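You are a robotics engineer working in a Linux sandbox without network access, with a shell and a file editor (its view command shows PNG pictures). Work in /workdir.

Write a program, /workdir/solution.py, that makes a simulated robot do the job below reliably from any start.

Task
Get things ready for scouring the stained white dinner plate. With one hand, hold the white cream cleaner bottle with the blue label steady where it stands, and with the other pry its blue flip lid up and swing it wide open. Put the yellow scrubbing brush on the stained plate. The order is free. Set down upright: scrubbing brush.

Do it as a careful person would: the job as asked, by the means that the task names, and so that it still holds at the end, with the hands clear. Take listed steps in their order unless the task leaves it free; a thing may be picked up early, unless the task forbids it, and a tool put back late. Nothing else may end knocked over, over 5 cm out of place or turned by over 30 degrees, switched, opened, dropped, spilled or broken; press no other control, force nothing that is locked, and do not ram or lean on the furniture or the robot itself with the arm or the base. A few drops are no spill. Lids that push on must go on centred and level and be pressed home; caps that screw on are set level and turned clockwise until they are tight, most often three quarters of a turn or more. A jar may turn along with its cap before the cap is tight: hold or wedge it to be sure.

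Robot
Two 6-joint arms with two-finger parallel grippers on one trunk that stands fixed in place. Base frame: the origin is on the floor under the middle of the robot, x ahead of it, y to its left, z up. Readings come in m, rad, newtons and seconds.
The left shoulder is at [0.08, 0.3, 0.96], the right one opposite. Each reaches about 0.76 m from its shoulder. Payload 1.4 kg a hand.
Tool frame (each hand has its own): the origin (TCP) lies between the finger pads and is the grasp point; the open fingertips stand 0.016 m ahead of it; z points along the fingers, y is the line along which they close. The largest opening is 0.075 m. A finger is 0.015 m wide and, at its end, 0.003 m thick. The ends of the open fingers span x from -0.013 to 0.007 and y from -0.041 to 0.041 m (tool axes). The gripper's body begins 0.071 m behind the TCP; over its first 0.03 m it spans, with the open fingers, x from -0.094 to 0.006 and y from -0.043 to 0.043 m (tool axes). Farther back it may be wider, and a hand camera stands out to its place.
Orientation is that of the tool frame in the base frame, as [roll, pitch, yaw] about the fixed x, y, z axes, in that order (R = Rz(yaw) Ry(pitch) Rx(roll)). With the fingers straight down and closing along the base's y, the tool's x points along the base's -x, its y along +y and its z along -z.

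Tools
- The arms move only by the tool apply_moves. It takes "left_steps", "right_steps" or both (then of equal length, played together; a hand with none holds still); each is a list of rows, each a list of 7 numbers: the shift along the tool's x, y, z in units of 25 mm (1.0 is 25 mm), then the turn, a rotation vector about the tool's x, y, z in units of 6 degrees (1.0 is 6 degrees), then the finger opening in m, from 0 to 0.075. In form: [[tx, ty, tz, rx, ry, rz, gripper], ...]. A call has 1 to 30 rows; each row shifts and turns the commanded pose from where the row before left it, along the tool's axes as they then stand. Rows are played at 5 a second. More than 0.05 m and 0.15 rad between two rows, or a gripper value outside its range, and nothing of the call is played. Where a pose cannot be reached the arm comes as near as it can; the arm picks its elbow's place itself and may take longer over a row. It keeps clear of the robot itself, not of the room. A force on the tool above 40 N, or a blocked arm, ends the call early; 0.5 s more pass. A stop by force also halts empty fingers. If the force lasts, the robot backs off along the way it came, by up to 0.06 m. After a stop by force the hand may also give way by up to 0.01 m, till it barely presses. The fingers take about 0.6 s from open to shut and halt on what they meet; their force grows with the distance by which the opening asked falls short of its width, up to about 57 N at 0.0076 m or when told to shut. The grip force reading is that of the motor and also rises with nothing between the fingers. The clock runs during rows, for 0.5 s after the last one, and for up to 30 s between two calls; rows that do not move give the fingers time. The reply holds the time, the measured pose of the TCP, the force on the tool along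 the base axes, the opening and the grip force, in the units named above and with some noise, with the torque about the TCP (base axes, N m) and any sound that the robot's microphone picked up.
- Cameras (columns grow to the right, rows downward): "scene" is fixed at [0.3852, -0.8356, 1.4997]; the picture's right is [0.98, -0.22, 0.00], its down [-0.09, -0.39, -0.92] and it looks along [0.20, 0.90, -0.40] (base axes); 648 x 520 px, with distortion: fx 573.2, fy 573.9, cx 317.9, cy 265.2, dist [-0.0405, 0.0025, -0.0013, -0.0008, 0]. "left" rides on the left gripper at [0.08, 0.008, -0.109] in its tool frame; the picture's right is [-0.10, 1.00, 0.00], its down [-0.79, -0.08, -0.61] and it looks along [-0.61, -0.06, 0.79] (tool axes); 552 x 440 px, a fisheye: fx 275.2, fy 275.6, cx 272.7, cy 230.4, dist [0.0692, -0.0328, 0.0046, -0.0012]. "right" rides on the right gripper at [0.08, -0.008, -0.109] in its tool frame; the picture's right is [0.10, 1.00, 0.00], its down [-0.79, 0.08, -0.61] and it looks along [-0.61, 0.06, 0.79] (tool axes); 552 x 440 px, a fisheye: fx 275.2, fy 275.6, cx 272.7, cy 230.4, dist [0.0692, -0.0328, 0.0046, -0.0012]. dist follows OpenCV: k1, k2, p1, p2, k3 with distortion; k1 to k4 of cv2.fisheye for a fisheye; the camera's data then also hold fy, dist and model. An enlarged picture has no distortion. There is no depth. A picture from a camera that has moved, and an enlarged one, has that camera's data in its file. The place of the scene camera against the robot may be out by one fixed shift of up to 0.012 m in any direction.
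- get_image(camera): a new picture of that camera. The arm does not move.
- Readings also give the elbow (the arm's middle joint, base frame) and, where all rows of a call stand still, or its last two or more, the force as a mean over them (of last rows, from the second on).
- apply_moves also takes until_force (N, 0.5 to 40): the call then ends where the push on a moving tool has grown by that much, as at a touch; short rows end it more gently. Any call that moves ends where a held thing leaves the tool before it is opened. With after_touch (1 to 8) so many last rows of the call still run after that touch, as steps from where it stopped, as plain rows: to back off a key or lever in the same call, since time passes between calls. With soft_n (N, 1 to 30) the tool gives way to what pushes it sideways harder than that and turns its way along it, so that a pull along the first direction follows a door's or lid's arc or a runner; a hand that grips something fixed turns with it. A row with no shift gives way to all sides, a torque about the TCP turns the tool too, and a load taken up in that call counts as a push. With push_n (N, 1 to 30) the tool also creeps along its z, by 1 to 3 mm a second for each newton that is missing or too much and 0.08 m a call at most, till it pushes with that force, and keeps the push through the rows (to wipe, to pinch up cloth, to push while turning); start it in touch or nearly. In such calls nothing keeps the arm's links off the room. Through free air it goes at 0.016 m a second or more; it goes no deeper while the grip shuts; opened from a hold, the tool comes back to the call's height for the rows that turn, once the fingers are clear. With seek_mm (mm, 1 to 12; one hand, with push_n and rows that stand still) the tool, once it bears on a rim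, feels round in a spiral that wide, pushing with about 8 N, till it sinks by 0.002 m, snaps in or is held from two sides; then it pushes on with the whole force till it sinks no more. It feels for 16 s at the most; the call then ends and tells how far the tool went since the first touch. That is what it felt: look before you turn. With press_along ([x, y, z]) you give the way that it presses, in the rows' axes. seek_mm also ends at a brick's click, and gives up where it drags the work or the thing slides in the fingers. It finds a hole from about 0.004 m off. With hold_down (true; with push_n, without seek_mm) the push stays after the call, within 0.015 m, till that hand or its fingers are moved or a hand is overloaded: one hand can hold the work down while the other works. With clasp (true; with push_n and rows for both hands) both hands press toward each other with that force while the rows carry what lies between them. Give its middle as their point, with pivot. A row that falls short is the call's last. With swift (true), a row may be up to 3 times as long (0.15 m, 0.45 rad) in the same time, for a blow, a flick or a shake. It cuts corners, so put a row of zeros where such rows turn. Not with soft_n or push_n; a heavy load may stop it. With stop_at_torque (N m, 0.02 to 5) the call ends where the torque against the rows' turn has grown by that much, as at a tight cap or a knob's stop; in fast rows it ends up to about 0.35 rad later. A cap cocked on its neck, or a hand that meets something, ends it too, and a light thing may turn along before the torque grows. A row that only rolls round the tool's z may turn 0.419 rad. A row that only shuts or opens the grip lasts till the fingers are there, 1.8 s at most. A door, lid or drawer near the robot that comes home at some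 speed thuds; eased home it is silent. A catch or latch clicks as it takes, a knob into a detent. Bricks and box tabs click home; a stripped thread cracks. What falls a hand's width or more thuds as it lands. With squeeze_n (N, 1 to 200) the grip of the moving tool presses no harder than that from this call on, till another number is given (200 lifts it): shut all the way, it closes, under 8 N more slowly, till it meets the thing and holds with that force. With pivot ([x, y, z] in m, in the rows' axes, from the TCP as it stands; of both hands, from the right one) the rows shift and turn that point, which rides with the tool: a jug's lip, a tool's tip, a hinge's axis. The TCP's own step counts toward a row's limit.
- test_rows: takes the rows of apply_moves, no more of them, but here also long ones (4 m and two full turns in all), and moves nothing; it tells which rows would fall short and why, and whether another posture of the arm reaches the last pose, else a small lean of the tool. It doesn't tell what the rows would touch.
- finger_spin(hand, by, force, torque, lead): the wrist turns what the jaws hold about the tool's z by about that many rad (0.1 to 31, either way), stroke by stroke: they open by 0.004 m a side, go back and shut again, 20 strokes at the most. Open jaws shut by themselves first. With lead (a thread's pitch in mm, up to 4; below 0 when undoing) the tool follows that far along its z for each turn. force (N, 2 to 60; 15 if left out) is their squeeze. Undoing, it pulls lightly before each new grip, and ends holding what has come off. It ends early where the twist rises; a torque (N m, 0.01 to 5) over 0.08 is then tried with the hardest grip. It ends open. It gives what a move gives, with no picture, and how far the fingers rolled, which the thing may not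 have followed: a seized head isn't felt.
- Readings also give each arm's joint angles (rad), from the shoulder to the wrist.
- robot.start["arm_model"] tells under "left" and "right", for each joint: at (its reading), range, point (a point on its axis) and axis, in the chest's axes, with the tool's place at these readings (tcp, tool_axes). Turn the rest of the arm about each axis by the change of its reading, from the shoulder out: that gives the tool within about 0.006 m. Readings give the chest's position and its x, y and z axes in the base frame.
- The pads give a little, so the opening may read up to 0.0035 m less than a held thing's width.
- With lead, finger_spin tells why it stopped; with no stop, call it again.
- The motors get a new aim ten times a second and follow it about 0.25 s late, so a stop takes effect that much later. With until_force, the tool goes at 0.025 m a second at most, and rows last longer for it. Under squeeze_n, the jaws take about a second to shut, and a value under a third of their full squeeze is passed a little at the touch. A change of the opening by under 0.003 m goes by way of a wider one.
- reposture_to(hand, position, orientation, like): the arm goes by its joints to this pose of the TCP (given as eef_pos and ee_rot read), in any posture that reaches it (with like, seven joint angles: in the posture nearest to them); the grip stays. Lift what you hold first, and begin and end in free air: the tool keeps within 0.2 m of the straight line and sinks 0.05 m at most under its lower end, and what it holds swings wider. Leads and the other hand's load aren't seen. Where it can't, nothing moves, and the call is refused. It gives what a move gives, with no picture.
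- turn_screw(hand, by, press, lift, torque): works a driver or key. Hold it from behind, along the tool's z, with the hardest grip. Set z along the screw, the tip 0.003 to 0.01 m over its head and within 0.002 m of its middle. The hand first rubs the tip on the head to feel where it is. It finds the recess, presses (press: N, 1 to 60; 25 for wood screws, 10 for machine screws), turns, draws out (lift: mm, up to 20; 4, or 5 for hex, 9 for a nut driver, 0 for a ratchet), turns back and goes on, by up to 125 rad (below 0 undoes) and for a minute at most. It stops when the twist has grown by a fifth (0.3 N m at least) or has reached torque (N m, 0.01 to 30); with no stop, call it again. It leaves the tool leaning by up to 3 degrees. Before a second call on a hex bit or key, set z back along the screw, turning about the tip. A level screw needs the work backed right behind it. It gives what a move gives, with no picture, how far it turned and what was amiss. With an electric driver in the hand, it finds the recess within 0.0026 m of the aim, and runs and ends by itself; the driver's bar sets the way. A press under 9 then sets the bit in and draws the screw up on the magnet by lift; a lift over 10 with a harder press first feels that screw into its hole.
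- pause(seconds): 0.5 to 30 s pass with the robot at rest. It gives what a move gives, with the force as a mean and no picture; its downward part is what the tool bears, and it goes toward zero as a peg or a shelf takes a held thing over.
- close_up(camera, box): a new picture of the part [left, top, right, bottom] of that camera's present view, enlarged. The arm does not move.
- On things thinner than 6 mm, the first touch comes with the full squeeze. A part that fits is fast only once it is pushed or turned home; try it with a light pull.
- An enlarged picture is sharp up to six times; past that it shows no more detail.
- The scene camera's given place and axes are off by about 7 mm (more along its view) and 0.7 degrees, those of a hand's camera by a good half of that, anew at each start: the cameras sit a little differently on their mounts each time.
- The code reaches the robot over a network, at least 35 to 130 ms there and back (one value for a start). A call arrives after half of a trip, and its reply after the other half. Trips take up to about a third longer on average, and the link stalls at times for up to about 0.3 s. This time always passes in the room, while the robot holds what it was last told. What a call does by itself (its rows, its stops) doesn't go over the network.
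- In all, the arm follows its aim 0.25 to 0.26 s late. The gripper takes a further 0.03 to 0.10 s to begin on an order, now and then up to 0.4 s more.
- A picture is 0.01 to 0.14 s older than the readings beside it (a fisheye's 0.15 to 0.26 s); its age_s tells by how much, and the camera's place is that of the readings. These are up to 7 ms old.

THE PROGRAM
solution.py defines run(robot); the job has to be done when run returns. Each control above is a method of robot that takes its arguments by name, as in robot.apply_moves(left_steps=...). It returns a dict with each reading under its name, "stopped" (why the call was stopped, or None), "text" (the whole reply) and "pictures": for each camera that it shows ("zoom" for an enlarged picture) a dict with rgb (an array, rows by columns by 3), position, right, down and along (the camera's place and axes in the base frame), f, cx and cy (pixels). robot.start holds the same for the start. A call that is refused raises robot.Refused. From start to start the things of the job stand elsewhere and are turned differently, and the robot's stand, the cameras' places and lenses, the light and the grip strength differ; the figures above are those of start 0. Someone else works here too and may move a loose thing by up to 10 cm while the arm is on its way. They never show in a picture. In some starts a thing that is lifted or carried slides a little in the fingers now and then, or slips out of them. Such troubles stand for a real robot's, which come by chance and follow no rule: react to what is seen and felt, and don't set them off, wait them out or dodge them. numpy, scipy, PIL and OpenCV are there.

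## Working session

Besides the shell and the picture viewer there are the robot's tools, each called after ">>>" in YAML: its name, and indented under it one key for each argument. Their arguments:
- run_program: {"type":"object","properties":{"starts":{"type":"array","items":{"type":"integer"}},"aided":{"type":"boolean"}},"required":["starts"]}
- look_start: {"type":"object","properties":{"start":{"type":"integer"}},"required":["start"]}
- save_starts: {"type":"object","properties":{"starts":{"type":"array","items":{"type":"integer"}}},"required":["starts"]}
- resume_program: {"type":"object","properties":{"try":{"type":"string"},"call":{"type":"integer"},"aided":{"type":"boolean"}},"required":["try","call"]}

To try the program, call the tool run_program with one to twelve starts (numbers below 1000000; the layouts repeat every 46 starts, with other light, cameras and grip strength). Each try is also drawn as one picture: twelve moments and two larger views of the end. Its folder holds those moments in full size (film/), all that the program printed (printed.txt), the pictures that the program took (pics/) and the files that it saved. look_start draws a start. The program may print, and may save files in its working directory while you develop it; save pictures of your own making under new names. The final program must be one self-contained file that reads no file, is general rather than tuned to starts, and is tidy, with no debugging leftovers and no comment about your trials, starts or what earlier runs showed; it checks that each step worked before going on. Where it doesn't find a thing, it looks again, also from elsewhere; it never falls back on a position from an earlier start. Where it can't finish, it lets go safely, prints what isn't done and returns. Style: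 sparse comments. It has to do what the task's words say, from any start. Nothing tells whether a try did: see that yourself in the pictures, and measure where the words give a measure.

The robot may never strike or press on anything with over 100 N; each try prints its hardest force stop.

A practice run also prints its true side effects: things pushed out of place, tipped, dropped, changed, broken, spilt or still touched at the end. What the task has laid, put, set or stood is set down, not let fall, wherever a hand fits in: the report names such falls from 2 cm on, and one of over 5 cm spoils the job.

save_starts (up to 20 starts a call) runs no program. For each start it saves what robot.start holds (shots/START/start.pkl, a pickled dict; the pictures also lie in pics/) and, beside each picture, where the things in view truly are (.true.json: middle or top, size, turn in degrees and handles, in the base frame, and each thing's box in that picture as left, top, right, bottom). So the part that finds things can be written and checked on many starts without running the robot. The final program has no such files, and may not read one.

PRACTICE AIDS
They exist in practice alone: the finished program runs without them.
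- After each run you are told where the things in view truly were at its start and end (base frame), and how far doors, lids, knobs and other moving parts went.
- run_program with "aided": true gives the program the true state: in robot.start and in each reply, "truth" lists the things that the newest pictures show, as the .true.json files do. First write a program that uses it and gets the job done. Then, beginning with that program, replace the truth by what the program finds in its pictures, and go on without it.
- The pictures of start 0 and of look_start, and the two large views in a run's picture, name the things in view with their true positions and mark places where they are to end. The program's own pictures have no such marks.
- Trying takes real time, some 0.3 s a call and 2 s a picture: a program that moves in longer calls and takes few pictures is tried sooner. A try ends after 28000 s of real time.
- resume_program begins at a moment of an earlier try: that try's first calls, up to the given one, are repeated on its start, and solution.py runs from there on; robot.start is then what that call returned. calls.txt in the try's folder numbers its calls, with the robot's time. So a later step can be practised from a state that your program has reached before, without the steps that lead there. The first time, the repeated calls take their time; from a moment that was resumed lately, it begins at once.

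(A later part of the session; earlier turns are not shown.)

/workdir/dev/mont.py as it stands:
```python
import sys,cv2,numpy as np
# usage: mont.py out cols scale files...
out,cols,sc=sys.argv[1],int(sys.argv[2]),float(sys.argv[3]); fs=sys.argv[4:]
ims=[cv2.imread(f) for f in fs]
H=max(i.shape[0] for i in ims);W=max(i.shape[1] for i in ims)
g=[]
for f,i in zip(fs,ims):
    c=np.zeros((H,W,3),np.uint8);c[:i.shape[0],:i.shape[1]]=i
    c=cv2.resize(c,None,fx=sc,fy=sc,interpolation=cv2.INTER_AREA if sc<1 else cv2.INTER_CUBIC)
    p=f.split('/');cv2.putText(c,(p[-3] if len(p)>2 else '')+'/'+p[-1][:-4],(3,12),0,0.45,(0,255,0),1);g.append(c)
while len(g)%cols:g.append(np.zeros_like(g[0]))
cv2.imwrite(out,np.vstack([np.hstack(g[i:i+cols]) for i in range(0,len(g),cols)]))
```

```bash
cd /workdir && cat src/2_plan.py
```

```text
# ---------------------------------------------------------------- arms and plans

UPPER, FORE, WRIST, BEND = 0.264, 0.2521, 0.074, 13.8
TCP = np.array([0.0435, 0, 0.1666])
LOWEST, HIGHEST = np.array([-147, -88, 0, -88, -88, -118]), np.array([147, 118, 175, 88, 88, 118])
OPEN, STANDOFF = 0.075, 0.09


def tool(heading, tilt):
    """Fingers toward the heading, tilted down, closing level."""
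    return spin(Z, heading) @ spin(Y, 90 + np.asarray(tilt))


def trunk(side):
    return np.array([0.06, 0.3 * side, 0.96])


def posture(side, T):
    """Joint angles (degrees) for tool poses, and how much (m) the arm has in hand there."""
    x, y, z = (T[..., :3, k] for k in range(3))
    w = apply(T, -TCP)[..., 0, :] - trunk(side)
    out = unit(w * [1, 1, 0])
    pitch = (np.arctan2((z * out).sum(-1), z[..., 2]) + 1) % (2 * np.pi) - 1
    r, h = (w * out).sum(-1) - 0.02 - WRIST * np.sin(pitch), w[..., 2] - WRIST * np.cos(pitch)
    elbow = np.arccos(np.clip((r * r + h * h - UPPER ** 2 - FORE ** 2) / (2 * UPPER * FORE), -1, 1))
    lean = np.arctan2(r, h) - np.arctan2(FORE * np.sin(elbow), UPPER + FORE * np.cos(elbow))
    axis = out * np.cos(pitch)[..., None] - Z * np.sin(pitch)[..., None]
    swivel = np.arcsin(np.clip((z * np.cross(Z, out)).sum(-1), -1, 1))
    roll = np.arctan2(-(y * axis).sum(-1), (x * axis).sum(-1))
    q = np.stack([np.arctan2(w[..., 1], w[..., 0]), lean, elbow, pitch - lean - elbow, swivel, roll], -1)
    q = np.degrees(q) + [0, 0, BEND, -BEND, 0, 0]
    return q, np.minimum(UPPER + FORE - np.hypot(r, h), 0.002 * np.minimum(q - LOWEST, HIGHEST - q).min(-1))


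def links(side, q):
    """Frames of the forearm, the wrist and the tool."""
    q = np.moveaxis(q, -1, 0)
    shoulder = shift(trunk(side)) @ spin(Z, q[0]) @ shift(0.02 * X) @ spin(Y, q[1])
    forearm = shoulder @ shift(UPPER * Z) @ spin(Y, q[2] - BEND)
    wrist = forearm @ shift(FORE * Z) @ spin(Y, q[3] + BEND) @ shift(WRIST * Z)
    return forearm, wrist, wrist @ spin(X, -q[4]) @ spin(Z, q[5]) @ shift(TCP)


FOREARM = np.array([[0, 0, z, 0.045] for z in np.linspace(0, FORE, 5)])
MOTORS = np.array([[0, 0, 0, 0.038], [-0.07, 0, 0, 0.04]])
PALM = np.array([[x, y, -0.086, 0.019] for x in (-0.077, -0.044, -0.011) for y in (-0.03, 0, 0.03)]
                + [[-0.0435, 0, -0.125, 0.033], [0.08, 0, -0.109, 0.022], [0.05, 0, -0.115, 0.012], [0.02, 0, -0.115, 0.014]])
FINGER = [(0.009, 0.006, 1), (-0.012, 0.008, 2), (-0.036, 0.012, 3), (-0.06, 0.015, 4)]


def limbs(side, q, opening=None):
    """Balls that fill an arm; without an opening, the fingers are left out."""
    fingers = [[0.005 - r - 0.8 * (0.009 - z) * k / max(n - 1, 1), s * (opening / 2 + r), z, r]
               for z, r, n in FINGER for k in range(n) for s in (-1, 1) if opening is not None]
    shapes = FOREARM, MOTORS, np.vstack([PALM] + fingers)
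    return np.concatenate([carried(T, balls) for T, balls in zip(links(side, q), shapes)], -2)


def gap(balls, others):
    flat = balls.reshape(-1, 4)
    nearest = (cdist(flat[:, :3], others[:, :3]) - others[:, 3]).min(1) - flat[:, 3]
    return nearest.reshape(balls.shape[:-1]).min(-1)


def unease(room, wanted):
    """No cost with the wanted room to spare, 1 with a third of it, and steeply more below."""
    return (np.maximum(1 - room / wanted, 0) * 1.5) ** 2 + 2000 * np.maximum(0.004 - room, 0)


def strain(side, T, opening, obstacles, target=None):
    """Cost of tool poses. The fingers alone may touch the target."""
    q, slack = posture(side, T)
    cost, near = unease(slack, 0.03), slack > -0.01
    cost = np.where(near, cost, cost + 100)
    if near.any():
        body = limbs(side, q[near], opening)
        cost[near] += unease((body[..., 2] - body[..., 3]).min(-1) - COUNTER, 0.025)
        cost[near] += unease(gap(body, obstacles), 0.035)
        if target is not None:
            cost[near] += unease(gap(body[:, :len(FOREARM) + len(MOTORS) + len(PALM)], target), 0.015)
    return cost


def grid(*values):
    return np.array(list(product(*values)), float).T


def route(side, start, goal, opening, obstacles):
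    """Tool poses along the cheapest of many two-leg paths of the joints."""
    a, b = posture(side, np.stack([start, goal]))[0]
    detours = np.random.default_rng(0).normal(size=(150, 6)) * [15, 20, 20, 20, 10, 0] * np.c_[np.linspace(0, 1.5, 150)]
    via, t = ((a + b) / 2 + detours)[:, None], np.c_[np.linspace(0, 1, 11)[1:]]
    q = np.concatenate([a + (via - a) * t, via + (b - via) * t], 1)
    body, poses = limbs(side, q, opening), links(side, q)[2]
    cost = unease(gap(body, obstacles), 0.08) + unease((body[..., 2] - body[..., 3]).min(-1) - COUNTER, 0.05)
    cost += unease(0.002 * np.minimum(q - LOWEST - [0, 0, BEND, 0, 0, 0], HIGHEST - q).min(-1), 0.02)
    cost += unease(poses[..., 0, 3] - 0.15, 0.05) + unease(1.45 - body[..., 2].max(-1), 0.05)
    return poses[np.argmin(cost.mean(1) + 0.003 * norm(detours, axis=1))]


def reachable(side, T):
    return shift(max(0.003 - posture(side, T)[1], 0) * unit(trunk(side) - T[:3, 3])) @ T


def difference(a, b):
    """Shift and turn (degrees) from pose a to pose b, in a's axes."""
    d = inv(a) @ b
    return d[:3, 3], np.degrees(Rotation.from_matrix(d[:3, :3]).as_rotvec())


def backed(T, distance, rise=0.0):
    """The pose drawn back along the fingers, but never downward."""
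    return shift(rise * Z - distance * unit(np.minimum(T[..., :3, 2], [1, 1, 0]))) @ T


def plan_carry(brush, spots, extra, obstacles):
    """Gives (cost, side, grip in the brush's frame, the spot to set it on)."""
    end, roll, tilt, offset = grid((0, 180), range(-36, 37, 12), (16, 20, 25, 30, 37, 45, 55, 68), (0, 0.016, 0.032))
    grips = shift(BRUSH.bar) @ spin(Z, end) @ along(-X, offset) @ spin(X, roll) @ shift(-0.004 * Z) @ tool(0, tilt)
    picks, plans = frame(brush) @ grips, [(np.inf,)]
    for side in (1, -1):
        cost = 20 * offset + abs(tilt - 37) / 60 + (roll / 20) ** 2
        cost += strain(side, picks, 0.06, obstacles[side], BRUSH.solid(brush))
        cost += 0.5 * strain(side, backed(picks, STANDOFF, 0.02), 0.06, obstacles[side])
        for k in np.flatnonzero(cost < min(20, cost.min() + 8)):
            drops = [backed(spots @ grips[k], 0, rise) for rise in (0, 0.04)]
            total = cost[k] + extra + 0.5 * sum(strain(side, drop, 0.03, obstacles[side]) for drop in drops)
            plans.append((total.min(), side, grips[k], spots[total.argmin()]))
    return min(plans, key=lambda plan: plan[0])


def plan_brush(brush, plate, obstacles):
    """The carry to the plate or, where no grip suits both ends, to a spot that turns the brush toward it."""
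    side = 1 if norm(plate[:3] - trunk(1)) < norm(plate[:3] - trunk(-1)) else -1
    swing, end, short = grid(range(-30, 31, 10), (0, 180), (0, 0.01, 0.02, 0.03, 0.04))
    goals = shift([*plate[:2], COUNTER + 0.011]) @ spin(Z, azimuth(plate[:3] - trunk(side)))
    goals, extra = goals @ along(-X, short) @ spin(Z, swing + end), (short / 0.025) ** 2 + abs(swing) / 100
    best = plan_carry(brush, goals, extra, obstacles)
    if best[0] < 8:
        return best
    spots = [standing(BRUSH, brush[:2] + [dx, dy], brush[5] + turn)
             for dx, dy, turn in product((0, -0.06), (0, -0.07, 0.07), range(-90, 91, 30)) if turn and brush[0] + dx > 0.44]
    extras = [3 + 10 * norm(spot[:2] - brush[:2]) + unease(gap(BRUSH.solid(spot), obstacles[side]), 0.05)
              + plan_carry(spot, goals[swing == 0], extra[swing == 0], obstacles)[0] for spot in spots]
    if spots:
        best = min(best, plan_carry(brush, np.stack([frame(spot) for spot in spots]), np.array(extras), obstacles), key=lambda plan: plan[0])
    return best


def pinches(angle, heading, tilt, height=0.0025):
    """Tool poses, in the bottle's frame, that take the lid by its sides; a shut one just above the seam."""
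    if angle < 15:
        return CAP.swing(angle) @ shift(height * Z) @ tool(heading, tilt) @ shift([-0.0055, 0, -0.004])
    return shift(apply(CAP.swing(angle), 0.005 * Z)[0] + 0.002 * Z) @ tool(heading, tilt) @ shift(-0.002 * Z)


def plan_stroke(side, bottle, obstacles):
    """Gives (cost, heading and tilt in the bottle's frame, the degrees to swing)."""
    facing, skew, tilt = grid((90, -90), range(-40, 41, 8), range(-30, 61, 6))
    start, plans = pinches(bottle[6], facing + skew, tilt), []
    cost = (skew / 25) ** 2 + strain(side, frame(bottle) @ start, 0.06, obstacles, BOTTLE.solid(bottle))
    cost += 0.3 * strain(side, backed(frame(bottle) @ start, STANDOFF, 0.02), 0.06, obstacles)
    worst = 0
    for turn in (12, 24, 36):
        ends = frame(bottle) @ CAP.swing(turn) @ start
        worst = np.maximum(worst, strain(side, ends, 0.04, obstacles, BOTTLE.solid(bottle)))
        middle = tilt + np.sign(facing) * turn / 2
        total = cost + worst + ((middle - 10) / 40) ** 2 + (36 / turn - 1) * (2 if bottle[6] < 15 else 1)
        k = total.argmin()
        plans.append((total[k], facing[k] + skew[k], tilt[k], turn))
    return min(plans)


def plan_hold(bottle, obstacles):
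    """Gives (cost, side, grip in the bottle's frame, the slide that brings it within the other hand's reach)."""
    end, skew, tilt, height, depth = grid((0, 180), range(-21, 22, 7), (4, 12, 22, 34), (-0.11, -0.09), (0.002, 0.016))
    grips = along(Z, height) @ tool(end + skew, tilt) @ along(-Z, depth)
    plans = []
    for distance in np.arange(0, 0.13, 0.02):
        for side in (1, -1):
            slide = distance * unit((trunk(-side) - bottle[:3]) * [1, 1, 0])
            holds = frame(bottle) @ grips
            cost = (skew / 12) ** 2 + 30 * depth * (1 + abs(skew) / 4) + abs(tilt - 12) / 40 + 100 * distance
            cost += strain(side, holds, 0.06, obstacles, BOTTLE.solid(bottle))
            cost += 0.5 * strain(side, backed(holds, STANDOFF, 0.02), OPEN, obstacles)
            cost += strain(side, shift(slide) @ holds, 0.05, obstacles) * (distance > 0)
            options = [np.argmin(np.where(end + skew == heading, cost, np.inf)) for heading in set(end + skew)]
            for k in (k for k in options if cost[k] < 30):
                holder = limbs(side, posture(side, shift(slide) @ holds[k])[0], 0.046)
                strokes = [plan_stroke(-side, np.r_[bottle[:3] + slide, bottle[3:6], angle], np.vstack([obstacles, holder]))[0]
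                           for angle in (0, 60, 112)]
                plans.append((cost[k] + strokes[0] + 0.5 * sum(strokes[1:]), side, grips[k], slide))
        if plans and min(plan[0] for plan in plans) < 16 + 100 * distance:
            break
    return min(plans, key=lambda plan: plan[0], default=(np.inf,))
```

```bash
cd /workdir && cat src/3_robot.py && cat dev/hook.py dev/build.sh dev/sum.py
```

```text
# ---------------------------------------------------------------- the robot

class Trouble(Exception):
    """A step did not work."""


class Camera:
    def __init__(self, robot, name):
        self.robot, self.name, self.lens, self.error = robot, name, None, np.zeros(3)

    def view(self, pose, points=None, margin=0.0):
        """The whole picture, or an enlarged one round the points. The pose is that of what carries the camera."""
        error = pose[:3, :3] @ self.error
        if points is None or self.lens is None:
            view = View(self.robot.get_image(camera=self.name)["pictures"][self.name], error)
            self.lens = view.moved(inv(pose))
            if points is None:
                return view
        box = self.lens.moved(pose).box(points, margin)
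        return View(self.robot.close_up(camera=self.name, box=box)["pictures"]["zoom"], error)


class Arm:
    def __init__(self, robot, side):
        self.robot, self.side, self.name = robot, side, "left" if side > 0 else "right"
        self.camera = Camera(robot, self.name)
        self.rest = shift([0.27, 0.3 * side, 1.15]) @ tool(-25 * side, 48)
        self.aside = shift([0.22, 0.52 * side, 1.28]) @ tool(60 * side, -15)
        self.read(robot.start)
        self.aim, self.jaw, self.exit = self.pose, OPEN, None

    def read(self, reply):
        self.pose = shift(reply[self.name + "_eef_pos"])
        self.pose[:3, :3] = Rotation.from_euler("xyz", reply[self.name + "_ee_rot"]).as_matrix()
        self.opening = reply[self.name + "_opening"]

    def view(self, points=None, margin=0.0):
        return self.camera.view(self.pose, points, margin)

    def solid(self):
        return limbs(self.side, posture(self.side, self.pose)[0], self.opening)

    def play(self, rows, **options):
        for k in range(0, len(rows), 30):
            reply = self.robot.apply_moves(**{self.name + "_steps": rows[k:k + 30]}, **options)
            self.read(reply)
            if reply["stopped"]:
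                self.aim = self.pose
                raise Trouble(f"the {self.name} hand was stopped: {reply['stopped']}")
            if any("out of reach" in key for key in reply):
                self.aim = self.pose
                return

    def move(self, *poses, step=0.012, turn=4.0):
        rows = []
        for goal in (reachable(self.side, T) for T in poses):
            offset, rotation = difference(self.aim, goal)
            n = int(max(norm(offset) / step, norm(rotation) / turn)) + 1
            rows += [[*(offset / n @ spin(rotation, k / n)[:3, :3] / 0.025), *(rotation / n / 6), self.jaw] for k in range(n)]
            self.aim = goal
        self.play(np.array(rows).tolist())

    def jaws(self, opening, squeeze=200):
        self.jaw = opening
        self.play([[0, 0, 0, 0, 0, 0, opening]] * 3, squeeze_n=squeeze)

    def settle(self, goal):
        """Goes there and shakes off the joints' friction."""
        for _ in range(3):
            goal = reachable(self.side, goal)
            q = posture(self.side, goal)[0]
            sway = np.outer([1, -0.9, 0.75, -0.6, 0.45, -0.3, 0.15, 0, 0], [0.8, 0.8, -1.1, 1.4, -1.8, 2.2])
            self.move(goal)
            self.move(*links(self.side, q + sway)[2], step=0.04, turn=8)
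            self.aim = self.pose
            offset, rotation = difference(self.pose, goal)
            if norm(offset) < 0.002 and norm(rotation) < 1.5:
                return

    def travel(self, goal, obstacles):
        self.move(*route(self.side, self.aim, reachable(self.side, goal), self.opening, obstacles), step=0.035, turn=8)

    def lower(self):
        """Goes down till what the hand holds bears on something."""
        for _ in range(14):
            before = self.pose[2, 3]
            self.move(shift(-0.01 * Z) @ self.aim, step=0.005)
            if before - self.pose[2, 3] < 0.005 and self.pose[2, 3] - self.aim[2, 3] > 0.012:
                break
        self.move(shift((self.pose[2, 3] - self.aim[2, 3] - 0.003) * Z) @ self.aim)

    def prepare(self):
        """Rises clear of the counter and checks its camera against its own fingertips."""
        x, y, z = self.pose[:3, 3]
        self.move(shift([min(x, 0.27), y, max(z, 0.93)]) @ tool(0, 80), shift([0.26, y, max(z, 1.05)]) @ tool(0, 65),
                  self.rest, shift([0.27, 0.38 * self.side, 1.25]) @ tool(15 * self.side, 10), step=0.035, turn=8)
        for pose in (self.aside, self.aside @ spin(Y, -20), self.aside @ spin(X, 25 * self.side)):
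            self.move(pose, pose, pose, step=0.035, turn=8)
            error = mount_error(self.view(apply(self.pose, FINGERTIPS), 0.028).moved(inv(self.pose)))
            if error is not None:
                self.camera.error = error
                break
        self.move(self.rest, step=0.035, turn=8)


class Job:
    def __init__(self, robot):
        self.arms = {side: Arm(robot, side) for side in (1, -1)}
        self.scene = Camera(robot, "scene")
        self.known = {}

    def obstacles(self, side=None, but=None):
        things = [thing.solid(x) for thing, x in self.known.items() if thing is not but]
        return np.vstack(things + ([self.arms[-side].solid()] if side else []))

    def find(self, thing, camera, pose, wide):
        best = 0.0, None
        for x in candidates(wide, thing):
            view = camera.view(pose, thing.corners(x), 0.06)
            spread = [0.1, 0.1, 0.012, 1, 1, 10, 1] if camera is self.scene else [0.1, 0.1, 0.03, 4, 4, 10, 1]
            best = max(best, locate(view, thing, turned(x, thing.yaws), 0.04, spread), key=lambda item: item[0])
            if best[0] > 0.68:
                break
        return best

    def survey(self):
        wide = self.scene.view(np.eye(4))
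        for thing in (PLATE, BOTTLE, BRUSH):
            quality, x = self.find(thing, self.scene, np.eye(4), wide)
            if quality < 0.45:
                raise Trouble(f"the {thing.name} is not to be seen")
            self.rise = x[2] - standing(thing, x)[2]
            self.known[thing] = np.r_[standing(thing, x, x[5])[:6], x[6:]]

    def sight(self, arm, thing, x, radius):
        """The thing's parameters as this hand sees them."""
        view = arm.view(thing.corners(x), radius + 0.01)
        spread = [radius / 2] * 3 + ([4, 4, 5, 0.2] if radius > 0.03 else [1.5, 1.5, 2, 0.2])
        quality, seen = locate(view, thing, [x], radius, spread)
        if quality < 0.3:
            raise Trouble(f"the {arm.name} hand does not see the {thing.name} where it was")
        return seen

    def approach(self, arm, thing, x, grip):
        arm.exit = 0.0, 0.0
        arm.travel(backed(frame(x) @ grip, STANDOFF, 0.02), self.obstacles(arm.side))
        x = self.sight(arm, thing, x, 0.05)
        for distance in (0.07, 0.035, 0):
            arm.exit = STANDOFF - distance, 0.02
            arm.settle(backed(frame(x) @ grip, distance))
            if distance:
                x = self.sight(arm, thing, x, 0.015)
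        return x

    def withdraw(self, arm):
        if arm.exit is not None:
            arm.jaws(max(arm.jaw, 0.06))
            arm.move(backed(arm.aim, *arm.exit))
            arm.travel(arm.rest, self.obstacles(arm.side))
            arm.exit = None

    def place_brush(self):
        brush, plate = self.known[BRUSH], self.known[PLATE]
        plan = plan_brush(brush, plate, {side: self.obstacles(side, BRUSH) for side in self.arms})
        if plan[0] > 40:
            raise Trouble("the brush or the plate is out of reach")
        _, side, grip, goal = plan
        arm = self.arms[side]
        arm.jaws(0.06)
        seen = self.approach(arm, BRUSH, brush, grip)
        arm.exit = 0.02, 0.07
        arm.jaws(0)
        if not 0.018 < arm.opening < 0.034:
            raise Trouble("the fingers missed the brush's handle")
        try:
            start = shift(0.048 * Z) @ arm.aim
            end = spin(Z, azimuth(goal[:3, 0]) - seen[5]) @ start
            end[:3, 3] = (goal @ grip)[:3, 3] + (seen[2] - COUNTER + 0.037) * Z
            path = links(side, np.linspace(*posture(side, np.stack([start, end]))[0], 8))[2]
            path[:, 2, 3] = np.linspace(start[2, 3], end[2, 3], 8)
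            arm.move(*path, step=0.02)
            arm.settle(arm.aim)
            x = parameters(arm.pose @ inv(grip))
            view = self.scene.view(np.eye(4), BRUSH.corners(x), 0.06)
            quality, x = locate(view, BRUSH, [x], 0.05, [0.02, 0.02, 0.02, 5, 5, 6])
            if quality > 0.5:
                arm.settle(shift((goal[:3, 3] - x[:3]) * [1, 1, 0]) @ arm.aim)
        finally:
            if arm.opening > 0.012:
                arm.lower()
                self.known[BRUSH] = parameters(arm.pose @ inv(grip))

    def open_lid(self):
        bottle = self.known[BOTTLE]
        plan = plan_hold(bottle, self.obstacles(but=BOTTLE))
        if plan[0] > 60:
            raise Trouble("the bottle is out of reach of one hand")
        _, side, grip, slide = plan
        holder, opener = self.arms[side], self.arms[-side]
        holder.jaws(OPEN)
        seen = self.approach(holder, BOTTLE, bottle, grip)
        seen = self.sight(holder, BOTTLE, seen, 0.01)
        holder.settle(frame(seen) @ grip)
        holder.jaws(0, 40)
        if not 0.04 < holder.opening < 0.058:
            raise Trouble("the fingers missed the bottle")
        holder.move(shift(-0.015 * Z) @ holder.aim)
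        try:
            self.swing_lid(opener, bottle, carried(inv(frame(seen)), holder.solid()))
        finally:
            self.withdraw(opener)

    def swing_lid(self, arm, bottle, holder):
        def stroke(x):
            return plan_stroke(arm.side, x, np.vstack([self.obstacles(but=BOTTLE), carried(frame(x), holder)]))[1:]

        heading, tilt, turn = stroke(bottle)
        arm.jaws(0.06)
        x = self.approach(arm, BOTTLE, bottle, pinches(bottle[6], heading, tilt))
        for _ in range(8):
            for _ in range(3):
                x = self.sight_lid(arm, x, [x[6]])
                pinch = frame(x) @ pinches(x[6], heading, tilt)
                if norm(difference(arm.pose, pinch)[0]) < (0.0015 if x[6] < 15 else 0.003):
                    break
                arm.settle(pinch)
            arm.jaws(0, 200 if x[6] < 15 else 20)
            turn = min(turn, 146 - x[6])
            arm.move(*(frame(x) @ CAP.swing(np.linspace(0, turn, 13)[1:]) @ inv(frame(x)) @ arm.aim))
            arm.jaws(0.06)
            x = self.sight_lid(arm, np.r_[x[:6], x[6] + turn], x[6] + np.linspace(0, turn + 8, 7))
            if x[6] > 138:
                return
            heading, tilt, turn = stroke(x)
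            arm.settle(frame(x) @ pinches(x[6], heading, tilt))

    def sight_lid(self, arm, x, angles):
        view = arm.view(CAP.corners(x), 0.022)
        guesses = [np.r_[x[:6], angle] for angle in angles]
        quality, seen = locate(view, CAP, guesses, 0.012, [0.008] * 3 + [1.5, 1.5, 2, 5 if x[6] > 8 else 0.2])
        if quality < 0.4:
            raise Trouble(f"the {arm.name} hand does not see the lid")
        return seen


def run(robot):
    job = Job(robot)
    for arm in job.arms.values():
        arm.prepare()
    for _ in range(5):
        try:
            job.survey()
            if norm(job.known[BRUSH][:2] - job.known[PLATE][:2]) > 0.06:
                job.place_brush()
            else:
                job.open_lid()
                break
        except Trouble as trouble:
            print(trouble)
        finally:
            for arm in job.arms.values():
                job.withdraw(arm)


import pickle as _pk, time as _tm
_S=dict(truth={},n=0,calls=0,log=open('dbg.txt','w'))
def _say(*a): print(*a,file=_S['log'],flush=True)
def _tx(thing):
    T=_S['truth']
    if thing.name in('bottle','lid'):
        t=T.get('cream cleaner');l=T.get('cream cleaner flip lid',{})
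        return None if t is None else np.array([*t['centre'][:2],t['centre'][2]+0.1025,t['tilt'],0,t['yaw'],l.get('now',0)])
    t=T.get('scrubbing brush' if thing.name=='brush' else 'dinner plate')
    return None if t is None else np.array([*t['centre'][:2],t['foot_top_z'][0],t['tilt'],0,t['yaw']])
def _f(x): return '-' if x is None else '[%.0f %.0f %.0f|%.1f %.1f %.1f'%(*x[:3]*1000,*x[3:6])+('|%.0f]'%x[6] if len(x)>6 else ']')
_locate=locate
def locate(view,thing,guesses,radius,spread):
    q,x=_locate(view,thing,guesses,radius,spread);_S['n']+=1
    im=view.rgb.astype(np.uint8).copy();S=Silhouette(view,thing,x);i,j,sh,n=S.outline(thing.grain);P=thing.placed(x,S.vertices)
    for u in view.project(P[i]*(1-sh)+P[j]*sh): cv2.circle(im,(int(u[0]*16),int(u[1]*16)),20,(255,0,0),-1,cv2.LINE_AA,4)
    cv2.imwrite('fit%02d.jpg'%_S['n'],im[...,::-1])
    v=copy.copy(view);v.rgb=v.rgb.round().astype(np.uint8)
    _pk.dump((v.__dict__,type(thing).__name__,guesses,radius,spread,q,x,_tx(thing)),open('fit%02d.pkl'%_S['n'],'wb'))
    _say('fit%02d c%d'%(_S['n'],_S['calls']),type(thing).__name__,'q%.2f'%q,_f(x),'true',_f(_tx(thing)))
    return q,x
class _Spy:
    def __init__(s,r): s._r=r;s.start=r.start;s.Refused=r.Refused
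    def __getattr__(s,k):
        def f(**a):
            r=getattr(s._r,k)(**a);_S['calls']+=1
            for t in r.get('truth',[]): _S['truth'][t['name']]=t
            if r.get('stopped') or any('reach' in n for n in r) or 'sound' in r['text'].lower(): _say('c%d'%_S['calls'],k,r['stopped'],[l[:150] for l in r['text'].split('\n') if 'reach' in l or 'sound' in l.lower()])
            return r
        return f
def _wrap(cls,name,fn):
    old=getattr(cls,name)
    def new(s,*a,**k):
        c=_S['calls'];out=old(s,*a,**k);fn(s,c,a,out);return out
    setattr(cls,name,new)
def _err(s,T): o,r=difference(T,s.pose);return f'{(o*1000).round(1)} {r.round(1)}'
_wrap(Arm,'settle',lambda s,c,a,o:_say('  settle',s.name,(_S['calls']-c)//2,_err(s,a[0])) if _S['calls']-c>2 or _VERBOSE else 0)
_wrap(Arm,'jaws',lambda s,c,a,o:_say('  c%d jaws'%_S['calls'],s.name,a,s.opening,_err(s,s.aim)) if a[0]==0 or _VERBOSE else 0)
_wrap(Arm,'lower',lambda s,c,a,o:_say('  lower',_S['calls']-c,_err(s,s.aim),s.opening))
_wrap(Arm,'prepare',lambda s,c,a,o:_say('  mount',s.name,(s.camera.error*1000).round(1)))
_Q=[]
def _ql(s,c,a,o): _Q.append((len(a),posture(s.side,s.aim)[0],posture(s.side,s.pose)[0],s.jaw));_pk.dump(_Q,open('q.pkl','wb'))
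_wrap(Arm,'move',_ql)
def _ht(G): return 'h%.0f t%.0f r%.0f'%(azimuth(G[:3,2]),np.degrees(np.arcsin(-G[2,2])),np.degrees(np.arcsin(G[2,1])))
_pb,_ph=plan_brush,plan_hold
def plan_brush(*a):
    p=_pb(*a);_say('plan brush %.1f'%p[0],*((p[1],_ht(p[2]),_f(parameters(p[3]))) if len(p)>1 else ()));return p
def plan_hold(*a):
    p=_ph(*a);_say('plan hold %.1f'%p[0],*((p[1],_ht(p[2]),p[3].round(2)) if len(p)>1 else ()));return p
_run=run
def run(robot):
    _run(_Spy(robot))
cd /workdir; cat src/[0-9]*.py > solution.py
if [ "$1" != final ]; then cat dev/hook.py >> solution.py; echo "_VERBOSE=${1:-0}" >> solution.py; [ -n "$2" ] && cat $2 >> solution.py; fi; python -c "import ast;ast.parse(open('solution.py').read())"
import sys,glob,re,os
runs=sorted(glob.glob('/workdir/runs/*'));k=sys.argv[1] if len(sys.argv)>1 else runs[-1].split('/')[-1][:3]
for d in sorted(glob.glob(f'/workdir/runs/{k}_*'),key=lambda d:int(d.split('start')[1])):
    s=int(d.split('start')[1]);o=[f'{s}({s%46})'];low=[]
    if len(sys.argv)>2 and str(s) not in sys.argv[2:]: continue
    for l in open(d+'/dbg.txt') if os.path.exists(d+'/dbg.txt') else []:
        l=l.strip()
        if l.startswith('plan'): o.append('|'+re.sub(r' \[.*','',l[5:]))
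        elif l.startswith('fit'):
            q=float(re.search(r'q([\d.]+)',l)[1]);n=l.split()[2]
            if q<0.4 and n!='Plate': o.append(f'{l[3:5]}{n[:2]}q{q}')
            if n=='Cap':
                a=re.findall(r'\|(-?\d+)\]',l);t=re.search(r'true \[.*?\|([\d.]+)',l)
                e=f'{abs(int(a[0]))}'+(f'/{abs(int(a[1]))}' if len(a)>1 else '')+(f'^{t[1]}' if t and float(t[1])>2 else '')
                if o[-1]!=e: o.append(e)
        elif 'jaws' in l:
            w=float(re.search(r'\) ([\d.]+) ',l)[1]);o.append(f'J{w*1000:.0f}')
        elif re.match(r'c\d+ ',l): o.append('!'+re.sub(r"apply_moves|None|hand out of reach, approached as far as the arm can|the commanded pose is now the measured one|\(1 is at the shoulder\)",'',l)[:110])
        elif l.startswith('*'): o.append(l)
    print(' '.join(o))
```

```bash
cd /workdir && python dev/sum.py 030; ls runs/030_start8 runs/030_start8/film | head -80; cat dev/util.py dev/t6.py dev/t3.py dev/refit.py dev/fits.sh
```

```text
1(1) |brush 3.2 -1 h0 t20 r0 J26 !c31  stopped in row 15 (right hand): the held thing left the tool;  [] |brush 3.2 -1 h0 t20 r0 J26
4(4) |brush 1.1 -1 h0 t25 r0 J26 !c27  stopped in row 9 (right hand): the held thing left the tool;  [] |brush 1.1 -1 h0 t25 r0 J26
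8(8) |brush 0.3 -1 h180 t37 r0 J26 |hold 7.0 1 h-7 t12 r0 J46 22Caq0.39 0/0 |hold 6.9 1 h-7 t12 r0 J46 33Caq0.37 0/0 |hold 6.9 1 h-7 t12 r0 J46 0/0 J40 8/22 12/22 13/22 J39 31/46 J40 69/72 73/72 70/72 J40 81/83 83/83 85/83 J40 95/91 95/92 J40 106/102 105/102 J40 119/114 117/114 J40 129/125
10(10) |brush 6.4 -1 h-15 t20 r-36 J24 |hold 3.2 -1 h0 t12 r0 J45 1/0 J39 25/26 25/25 26/25 J40 46/45 44/45 42/45 J40 49/66 53/66 48/66 J39 89/88 87/88 84/88 J39 119/121 122/121 124/121 J40 142/142
12(12) |brush 4.2 -1 h180 t20 r0 05Brq0.18 |brush 4.2 -1 h180 t20 r0 J26
16(16) |brush 6.7 -1 h45 t58 r24 J25 |brush 1.0 -1 h0 t25 r0 J25 |hold 3.4 1 h173 t12 r0 J47 0/0 J39 17/16 11/16 14/16 16/16 J39 49/50 46/50 48/50 J39 82/84 83/84 81/84 J39 117/118 118/118 119/118 J40 142/143
21(21) |brush 6.3 -1 h173 t15 r-24 J26 |hold 4.6 1 h173 t12 r0 J47 1/0 J39 40/35 33/35 34/35 33/35 J40 62/70 63/70 65/70 64/70 J40 100/105 106/105 107/105 J40 136/139 137/139 141/139 J39 141/144
29(29) |brush 0.0 -1 h180 t37 r0 J26 |hold 6.3 1 h-7 t12 r0 J46 1/0 J39 24/24 12/24 11/24 10/24 J39 33/47 36/47 J40 67/72 70/72 72/72 !c143  stopped in row 2 (right hand): the arm was blocked (hand on the other arm);  [] |hold 6.3 1 h-7 t12 r0 J46 0/72 J0 30/124^3.0 !c218  stopped in row 3 (right hand): the arm was blocked (hand on the other arm);  [] |hold 6.3 1 h-7 t12 r0 J46 0/125 J39 15/125 56Caq0.3 15/125 |hold 6.3 1 h-7 t12 r0 J46 0/122 J0 21/123 !c365  stopped in row 5 (right hand): the arm was blocked (hand on the other arm);  []
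runs/030_start8:
calls.txt
dbg.txt
film
film.png
fit01.jpg
fit01.pkl
fit02.jpg
fit02.pkl
fit03.jpg
fit03.pkl
fit04.jpg
fit04.pkl
fit05.jpg
fit05.pkl
fit06.jpg
fit06.pkl
fit07.jpg
fit07.pkl
fit08.jpg
fit08.pkl
fit09.jpg
fit09.pkl
fit10.jpg
fit10.pkl
fit11.jpg
fit11.pkl
fit12.jpg
fit12.pkl
fit13.jpg
fit13.pkl
fit14.jpg
fit14.pkl
fit15.jpg
fit15.pkl
fit16.jpg
fit16.pkl
fit17.jpg
fit17.pkl
fit18.jpg
fit18.pkl
fit19.jpg
fit19.pkl
fit20.jpg
fit20.pkl
fit21.jpg
fit21.pkl
fit22.jpg
fit22.pkl
fit23.jpg
fit23.pkl
fit24.jpg
fit24.pkl
fit25.jpg
fit25.pkl
fit26.jpg
fit26.pkl
fit27.jpg
fit27.pkl
fit28.jpg
fit28.pkl
fit29.jpg
fit29.pkl
fit30.jpg
fit30.pkl
fit31.jpg
fit31.pkl
fit32.jpg
fit32.pkl
fit33.jpg
fit33.pkl
fit34.jpg
fit34.pkl
fit35.jpg
fit35.pkl
fit36.jpg
fit36.pkl
fit37.jpg
fit37.pkl
fit38.jpg
import sys,json,glob,cv2,numpy as np,pickle
sys.path.insert(0,'/workdir/dev')
def load(f):
    d=json.load(open(f[:-4]+'.json'));d['rgb']=cv2.imread(f)[...,::-1].copy();return d
src=''.join(open(f).read() for f in sorted(glob.glob('/workdir/src/[0-9]*.py')))
exec(compile(src,'main','exec'),globals())
def overlay(v,thing,x,col=(255,0,0),im=None):
    im=v.rgb.astype(np.uint8).copy() if im is None else im;S=Silhouette(v,thing,x);i,j,sh,n=S.outline(thing.grain);P=thing.placed(x,S.vertices)
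    for u in v.project(P[i]*(1-sh)+P[j]*sh): cv2.circle(im,(int(u[0]*16),int(u[1]*16)),16,col,-1,cv2.LINE_AA,4)
    return im
def sheet(ims,cols,size=None,names=None,out='/workdir/dev/m.png'):
    size=size or ims[0].shape[1::-1];g=[cv2.resize(i,size,interpolation=cv2.INTER_AREA) for i in ims]
    for k,n in enumerate(names or []): cv2.putText(g[k],str(n),(3,13),0,0.45,(0,255,0),1)
    while len(g)%cols: g.append(0*g[0])
    cv2.imwrite(out,np.vstack([np.hstack(g[i:i+cols]) for i in range(0,len(g),cols)])[...,::-1])
def truex(T,thing):
    if thing.name in('bottle','lid'):
        t=T['cream cleaner'];l=T.get('cream cleaner flip lid',{});return np.array([*t['centre'][:2],1.105,0,0,t['yaw'],l.get('now',0)])
    t=T['scrubbing brush' if thing.name=='brush' else 'dinner plate'];return np.array([*t['centre'][:2],t['foot_top_z'][0],0,0,t['yaw'] if thing.name=='brush' else 0])
def diff(x,t):
    return '(%4.0f %4.0f %4.0f | %4.1f %4.1f %5.1f'%(*(x-t)[:3]*1000,*(x-t)[3:5],wrap(x[5]-t[5]))+(' lid %.0f/%.0f)'%(x[6],t[6]) if len(x)>6 else ')')
from util import *
from lay import LAY
import time;np.set_printoptions(suppress=True)
def ht(G): return round(azimuth(G[:3,2])),round(np.degrees(np.arcsin(-G[2,2])))
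for s,T in LAY.items():
    t0=time.time();b,r,p=(truex(T,k) for k in(BOTTLE,BRUSH,PLATE));o=f'{s:2d}'
    P=plan_brush(r,p,{g:np.vstack([BOTTLE.solid(b),PLATE.solid(p),limbs(-g,posture(-g,shift([.27,-.3*g,1.15])@tool(25*g,48))[0],OPEN)]) for g in(1,-1)})
    o+=f' br {P[0]:.1f}'
    if len(P)>1: o+=f' {"RL"[P[1]>0]} t{ht(P[2])[1]} roll{np.degrees(np.arcsin(P[2][2,1])):.0f} off{abs(P[2][0,3]+.0096)*1000:.0f} sh{np.linalg.norm(P[3][:2,3]-p[:2])*1000:.0f}'
    if len(P)>1 and P[3][2,3]<0.905: o+=f' via {parameters(P[3])[[0,1,5]].round(2)} from {r[[0,1,5]].round(2)}'
    if 'b' in sys.argv: print(o,f'{time.time()-t0:.1f}s') if P[0]>4 else 0;continue
    obs=np.vstack([PLATE.solid(p),BRUSH.solid(np.r_[p[:2],0.91,0,0,0])])
    H=plan_hold(b,obs);o=o.ljust(32)+f'| hold {H[0]:.1f}'
    if len(H)>1:
        side=H[1];h,t=ht(H[2]);o+=f' {"RL"[side>0]} d{wrap(2*h)/2:.0f} t{t} z{H[2][2,3]*1000:.0f} sl{np.linalg.norm(H[3])*100:.0f} |'
        b[:3]+=H[3];hol=limbs(side,posture(side,frame(b)@H[2])[0],0.046)
        for a in(0,60,112):
            b[6]=a;c,h,t,d=plan_stroke(-side,b,np.vstack([obs,hol]));o+=f' {c:.1f} {"BF"[int(h>0)]}{abs(h)-90:.0f} t{t:.0f} +{d};'
    print(o,f'{time.time()-t0:.1f}s')
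from util import *
from data import DATA
from lay import LAY
import time
items=[(s,f'shots/{s}/pics/000_scene.png',LAY[s]) for s in range(46)]+[(s,D['scene'],D['T']) for s,D in DATA.items()]
for thing in(BOTTLE,BRUSH,PLATE):
    good=[];false=[];t0=time.time()
    for s,f,T in items:
        v=View(load(f));t=truex(T,thing);res=[]
        for x in candidates(v,thing):
            res.append(locate(v,thing,turned(x,thing.yaws),0.04,[.1,.1,.012,1,1,10,1]))
        ok=[np.linalg.norm((x-t)[:2])<0.05 for q,x in res]
        false+=[(round(q,2),s) for (q,x),o in zip(res,ok) if not o]
        if not res or not ok[0] or abs(wrap(res[0][1][5]-t[5]))>12 and thing is not PLATE: print(thing.name,s,[f'{q:.2f}{diff(x,t)}' for q,x in res[:2]])
        else: good.append((round(res[0][0],2),s))
    print(thing.name,'good',[(float(a),b) for a,b in sorted(good)[:6]],'false',[(float(a),b) for a,b in sorted(false)[-6:]],round((time.time()-t0)/len(items),2))
from util import *
def getfit(d,n):
    dd,name,guesses,radius,spread,q,x,t=pickle.load(open(f'{d}/fit{n:02d}.pkl','rb'))
    v=View.__new__(View);v.__dict__.update(dd);v.rgb=v.rgb.astype(np.float32)
    return v,dict(Cap=CAP,Bottle=BOTTLE,Brush=BRUSH,Plate=PLATE)[name],guesses,radius,spread,q,x,t
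def f(x): return '-' if x is None else '[%.1f %.1f %.1f|%.1f %.1f %.1f'%(*x[:3]*1000,*x[3:6])+('|%.0f]'%x[6] if len(x)>6 else ']')
if __name__=='__main__':
    d=sys.argv[1] if '/' in sys.argv[1] else sorted(glob.glob('runs/*_start'+sys.argv[1]))[-1];ims=[]
    for n in map(int,sys.argv[2:]):
        v,th,g,r,sp,q0,x0,t=getfit(d,n);q,x=locate(v,th,g,r,sp);print(n,th.name,'%.2f'%q0,f(x0),'-> %.2f'%q,f(x),f(t));ims.append(overlay(v,th,x))
    sheet(ims,4,(400,320),sys.argv[2:])
cd /workdir; d=$(ls -d runs/*_start$1 | tail -1); shift; fs=""; for n in "$@"; do fs="$fs $d/fit$(printf %02d $n).jpg"; done; python dev/mont.py dev/m.png 4 0.6 $fs
```

```bash
cd /workdir && cat runs/030_start8/dbg.txt | cut -c1-150 | sed -n 8,200p | grep -v settle; bash dev/fits.sh 8 19 20 21 22 33 44 45 46 47 48 49 50
```

```text
plan brush 0.3 -1 h180 t37 r0 [656 -161 911|0.0 0.0 -166.9]
fit06 c19 Brush q0.96 [388 -132 895|-0.4 0.9 264.5] true [387 -137 900|0.0 0.0 -96.0]
fit07 c22 Brush q0.93 [391 -134 896|-0.6 0.3 264.2] true [387 -137 900|0.0 0.0 -96.0]
fit08 c27 Brush q0.88 [392 -135 897|-0.9 1.1 263.9] true [387 -137 900|0.0 0.0 -96.0]
  c30 jaws right (0,) 0.0255 [-0.1  0.   0.2] [-0.1 -0.1 -0. ]
fit09 c38 Brush q0.80 [635 -154 957|1.5 -0.2 -167.2] true [649 -159 949|3.0 0.0 -167.0]
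  lower 7 [-5.9  1.9 -3.4] [-0.  -0.7 -0. ] 0.0255
fit10 c56 Plate q0.69 [656 -161 909|-0.5 0.2 1.7] true [669 -160 900|0.0 0.0 86.0]
fit11 c57 Bottle q0.64 [549 160 1109|0.2 0.7 304.4|0] true [564 148 1106|0.0 0.0 -55.0|-0]
fit12 c58 Bottle q0.68 [549 159 1109|0.1 0.6 304.4|-0] true [564 148 1106|0.0 0.0 -55.0|-0]
fit13 c59 Bottle q0.64 [549 161 1109|0.1 0.7 304.3|0] true [564 148 1106|0.0 0.0 -55.0|-0]
fit14 c60 Brush q0.92 [653 -162 911|-1.7 -0.3 192.4] true [666 -164 906|0.0 0.0 -167.0]
plan hold 7.0 1 h-7 t12 r0 [-0. -0. -0.]
fit15 c63 Bottle q0.70 [560 145 1113|1.0 0.2 304.9|-0] true [564 148 1106|0.0 0.0 -55.0|-0]
fit16 c70 Bottle q0.71 [559 148 1114|0.2 -0.1 305.0|-0] true [564 148 1106|0.0 0.0 -55.0|-0]
fit17 c73 Bottle q0.70 [559 148 1115|-0.3 -0.3 305.4|-0] true [564 148 1106|0.0 0.0 -55.0|-0]
fit18 c76 Bottle q0.58 [558 150 1115|-0.9 -0.5 305.8|-0] true [564 148 1106|0.0 0.0 -55.0|-0]
  c83 jaws left (0, 40) 0.046 [-1.3  1.7 -0.2] [-0.5  0.  -0. ]
fit19 c87 Bottle q0.55 [579 145 1098|-1.9 1.3 305.0|-0] true [563 147 1106|1.0 0.0 -57.0|-0]
fit20 c94 Bottle q0.56 [580 146 1100|-1.5 0.9 301.1|-0] true [563 147 1106|1.0 0.0 -58.0|-0]
fit21 c99 Bottle q0.62 [578 149 1100|-1.6 1.2 300.8|-0] true [563 147 1106|1.0 0.0 -58.0|-0]
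fit22 c104 Cap q0.39 [575 148 1095|-2.8 1.3 300.7|-0] true [563 147 1106|1.0 0.0 -58.0|-0]
fit23 c112 Plate q0.69 [656 -161 909|-0.5 0.2 1.7] true [669 -160 900|0.0 0.0 86.0]
fit24 c113 Bottle q0.69 [549 159 1109|0.1 0.7 301.7|-0] true [564 147 1106|0.0 0.0 -58.0|-0]
fit25 c114 Brush q0.92 [653 -162 911|-1.7 -0.2 192.5] true [666 -164 906|0.0 0.0 -167.0]
plan hold 6.9 1 h-7 t12 r0 [-0. -0. -0.]
fit26 c117 Bottle q0.72 [562 144 1114|1.2 0.2 303.1|-0] true [564 147 1106|0.0 0.0 -58.0|-0]
fit27 c124 Bottle q0.71 [559 147 1114|0.3 -0.0 302.2|-0] true [564 147 1106|0.0 0.0 -58.0|-0]
fit28 c129 Bottle q0.68 [559 148 1115|-0.3 -0.3 303.0|-0] true [564 147 1106|0.0 0.0 -58.0|-0]
fit29 c136 Bottle q0.54 [558 148 1115|-0.8 -0.5 303.0|-0] true [564 147 1106|0.0 0.0 -58.0|-0]
  c141 jaws left (0, 40) 0.046 [-1.2  1.7  0. ] [-0.2 -0.2  0.3]
fit30 c145 Bottle q0.55 [579 146 1098|-1.9 1.8 298.7|-0] true [563 146 1106|1.0 0.0 -59.0|-0]
fit31 c148 Bottle q0.58 [580 144 1099|-1.8 1.0 297.7|-0] true [563 146 1106|1.0 0.0 -59.0|-0]
fit32 c155 Bottle q0.64 [578 148 1101|-1.4 0.8 298.4|-0] true [563 146 1106|1.0 0.0 -60.0|-0]
fit33 c160 Cap q0.37 [577 148 1099|-2.8 1.4 298.5|-0] true [563 146 1106|1.0 0.0 -60.0|-0]
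fit34 c168 Plate q0.69 [656 -161 909|-0.5 0.2 1.7] true [669 -160 900|0.0 0.0 86.0]
fit35 c169 Bottle q0.70 [550 157 1109|0.0 0.5 299.6|-0] true [565 146 1106|0.0 0.0 -60.0|-0]
fit36 c170 Brush q0.92 [653 -162 911|-1.7 -0.1 192.8] true [666 -164 906|0.0 0.0 -167.0]
plan hold 6.9 1 h-7 t12 r0 [-0. -0. -0.]
fit37 c173 Bottle q0.73 [560 143 1111|0.6 0.1 300.6|-0] true [565 146 1106|0.0 0.0 -60.0|-0]
fit38 c180 Bottle q0.71 [560 146 1114|0.4 0.0 300.6|-0] true [565 146 1106|0.0 0.0 -60.0|-0]
fit39 c185 Bottle q0.66 [560 147 1114|-0.3 -0.3 301.3|-0] true [565 146 1106|0.0 0.0 -60.0|-0]
fit40 c192 Bottle q0.55 [559 149 1115|-0.9 -0.5 301.4|-0] true [565 146 1106|0.0 0.0 -60.0|-0]
  c195 jaws left (0, 40) 0.046 [-1.4  0.6  0.3] [-0.2 -0.1  0.3]
fit41 c199 Bottle q0.49 [579 144 1098|-2.0 2.0 296.9|-0] true [564 146 1106|1.0 0.0 -61.0|-0]
fit42 c206 Bottle q0.58 [579 145 1098|-2.0 1.5 296.0|-0] true [564 145 1106|0.0 0.0 -61.0|-0]
fit43 c211 Bottle q0.64 [578 146 1099|-1.9 1.5 296.1|-0] true [564 145 1106|0.0 0.0 -61.0|-0]
fit44 c214 Cap q0.42 [577 147 1095|-3.4 1.8 296.4|-0] true [564 145 1106|0.0 0.0 -62.0|-0]
fit45 c221 Cap q0.44 [577 145 1093|-3.6 4.0 296.2|-0] true [565 145 1106|0.0 0.0 -62.0|-0]
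fit46 c228 Cap q0.46 [577 145 1093|-3.7 4.9 295.9|-0] true [565 145 1106|0.0 0.0 -62.0|-0]
  c233 jaws right (0, 200) 0.0395 [0. 0. 0.] [ 0.1 -0.  -0. ]
fit47 c236 Cap q0.76 [576 143 1101|-3.9 4.3 295.9|8] true [564 147 1106|0.0 0.0 -64.0|22]
fit48 c243 Cap q0.54 [577 146 1097|-2.4 1.3 296.6|12] true [564 146 1106|0.0 0.0 -65.0|22]
fit49 c250 Cap q0.52 [576 146 1097|-2.1 1.1 297.0|12] true [564 146 1106|0.0 0.0 -65.0|22]
fit50 c253 Cap q0.52 [577 146 1097|-2.5 0.9 296.9|13] true [564 146 1106|0.0 0.0 -65.0|22]
  c254 jaws right (0, 200) 0.0393 [ 0.  -0.1  0.1] [-0.1 -0.   0. ]
fit51 c257 Cap q0.78 [576 145 1101|-2.7 1.7 296.0|31] true [564 146 1106|0.0 0.0 -65.0|46]
fit52 c264 Cap q0.45 [576 145 1099|-1.6 0.5 295.2|31] true [564 146 1106|0.0 0.0 -65.0|46]
fit53 c271 Cap q0.48 [576 145 1098|-1.4 0.7 294.9|31] true [564 146 1106|0.0 0.0 -65.0|46]
  c272 jaws right (0, 20) 0.0403 [-0.3 -1.5  0.3] [-0.  0. -0.]
fit54 c275 Cap q0.72 [575 145 1101|-2.4 1.9 295.2|69] true [564 146 1106|0.0 0.0 -65.0|72]
fit55 c282 Cap q0.68 [575 145 1100|-1.0 0.2 295.0|73] true [564 146 1106|0.0 0.0 -65.0|72]
fit56 c285 Cap q0.62 [575 145 1099|-0.7 -0.2 295.4|70] true [564 146 1106|0.0 0.0 -65.0|72]
  c286 jaws right (0, 20) 0.04 [0.  0.4 0. ] [-0.3 -0.   0. ]
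fit57 c289 Cap q0.71 [577 146 1103|-2.0 1.4 295.2|81] true [564 146 1106|0.0 0.0 -65.0|83]
fit58 c296 Cap q0.72 [574 145 1100|0.0 0.1 296.1|83] true [564 146 1106|0.0 0.0 -65.0|83]
fit59 c301 Cap q0.62 [575 145 1100|0.1 -0.7 295.6|85] true [564 146 1106|0.0 0.0 -65.0|83]
  c302 jaws right (0, 20) 0.04 [ 0.1 -0.4  0. ] [ 0.1  0.1 -0. ]
fit60 c305 Cap q0.75 [574 144 1102|-0.3 -1.3 295.2|95] true [564 146 1106|0.0 0.0 -65.0|91]
fit61 c308 Cap q0.64 [575 144 1100|0.6 -1.5 294.9|95] true [564 146 1106|0.0 0.0 -65.0|91]
fit62 c313 Cap q0.58 [575 145 1100|0.4 -1.6 294.7|95] true [564 146 1106|0.0 0.0 -65.0|92]
  c314 jaws right (0, 20) 0.04 [-1.   0.5  0.1] [-0.2 -0.3  0. ]
fit63 c317 Cap q0.74 [574 145 1102|-0.0 -1.5 293.9|106] true [564 146 1106|0.0 0.0 -65.0|102]
fit64 c322 Cap q0.55 [574 145 1100|0.4 -1.6 294.5|105] true [564 146 1106|0.0 0.0 -65.0|102]
  c323 jaws right (0, 20) 0.0403 [-0.6  0.1  0.1] [ 0.  -0.2 -0. ]
fit65 c326 Cap q0.75 [574 145 1101|0.1 -2.0 293.9|119] true [564 146 1106|0.0 0.0 -65.0|114]
fit66 c333 Cap q0.42 [574 147 1100|0.1 -0.9 293.4|117] true [564 146 1106|0.0 0.0 -65.0|114]
  c334 jaws right (0, 20) 0.04 [0.1 1.1 0.1] [-0.2  0.4 -0. ]
fit67 c337 Cap q0.76 [573 145 1101|0.2 -2.0 294.2|129] true [564 145 1106|0.0 0.0 -65.0|125]
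```

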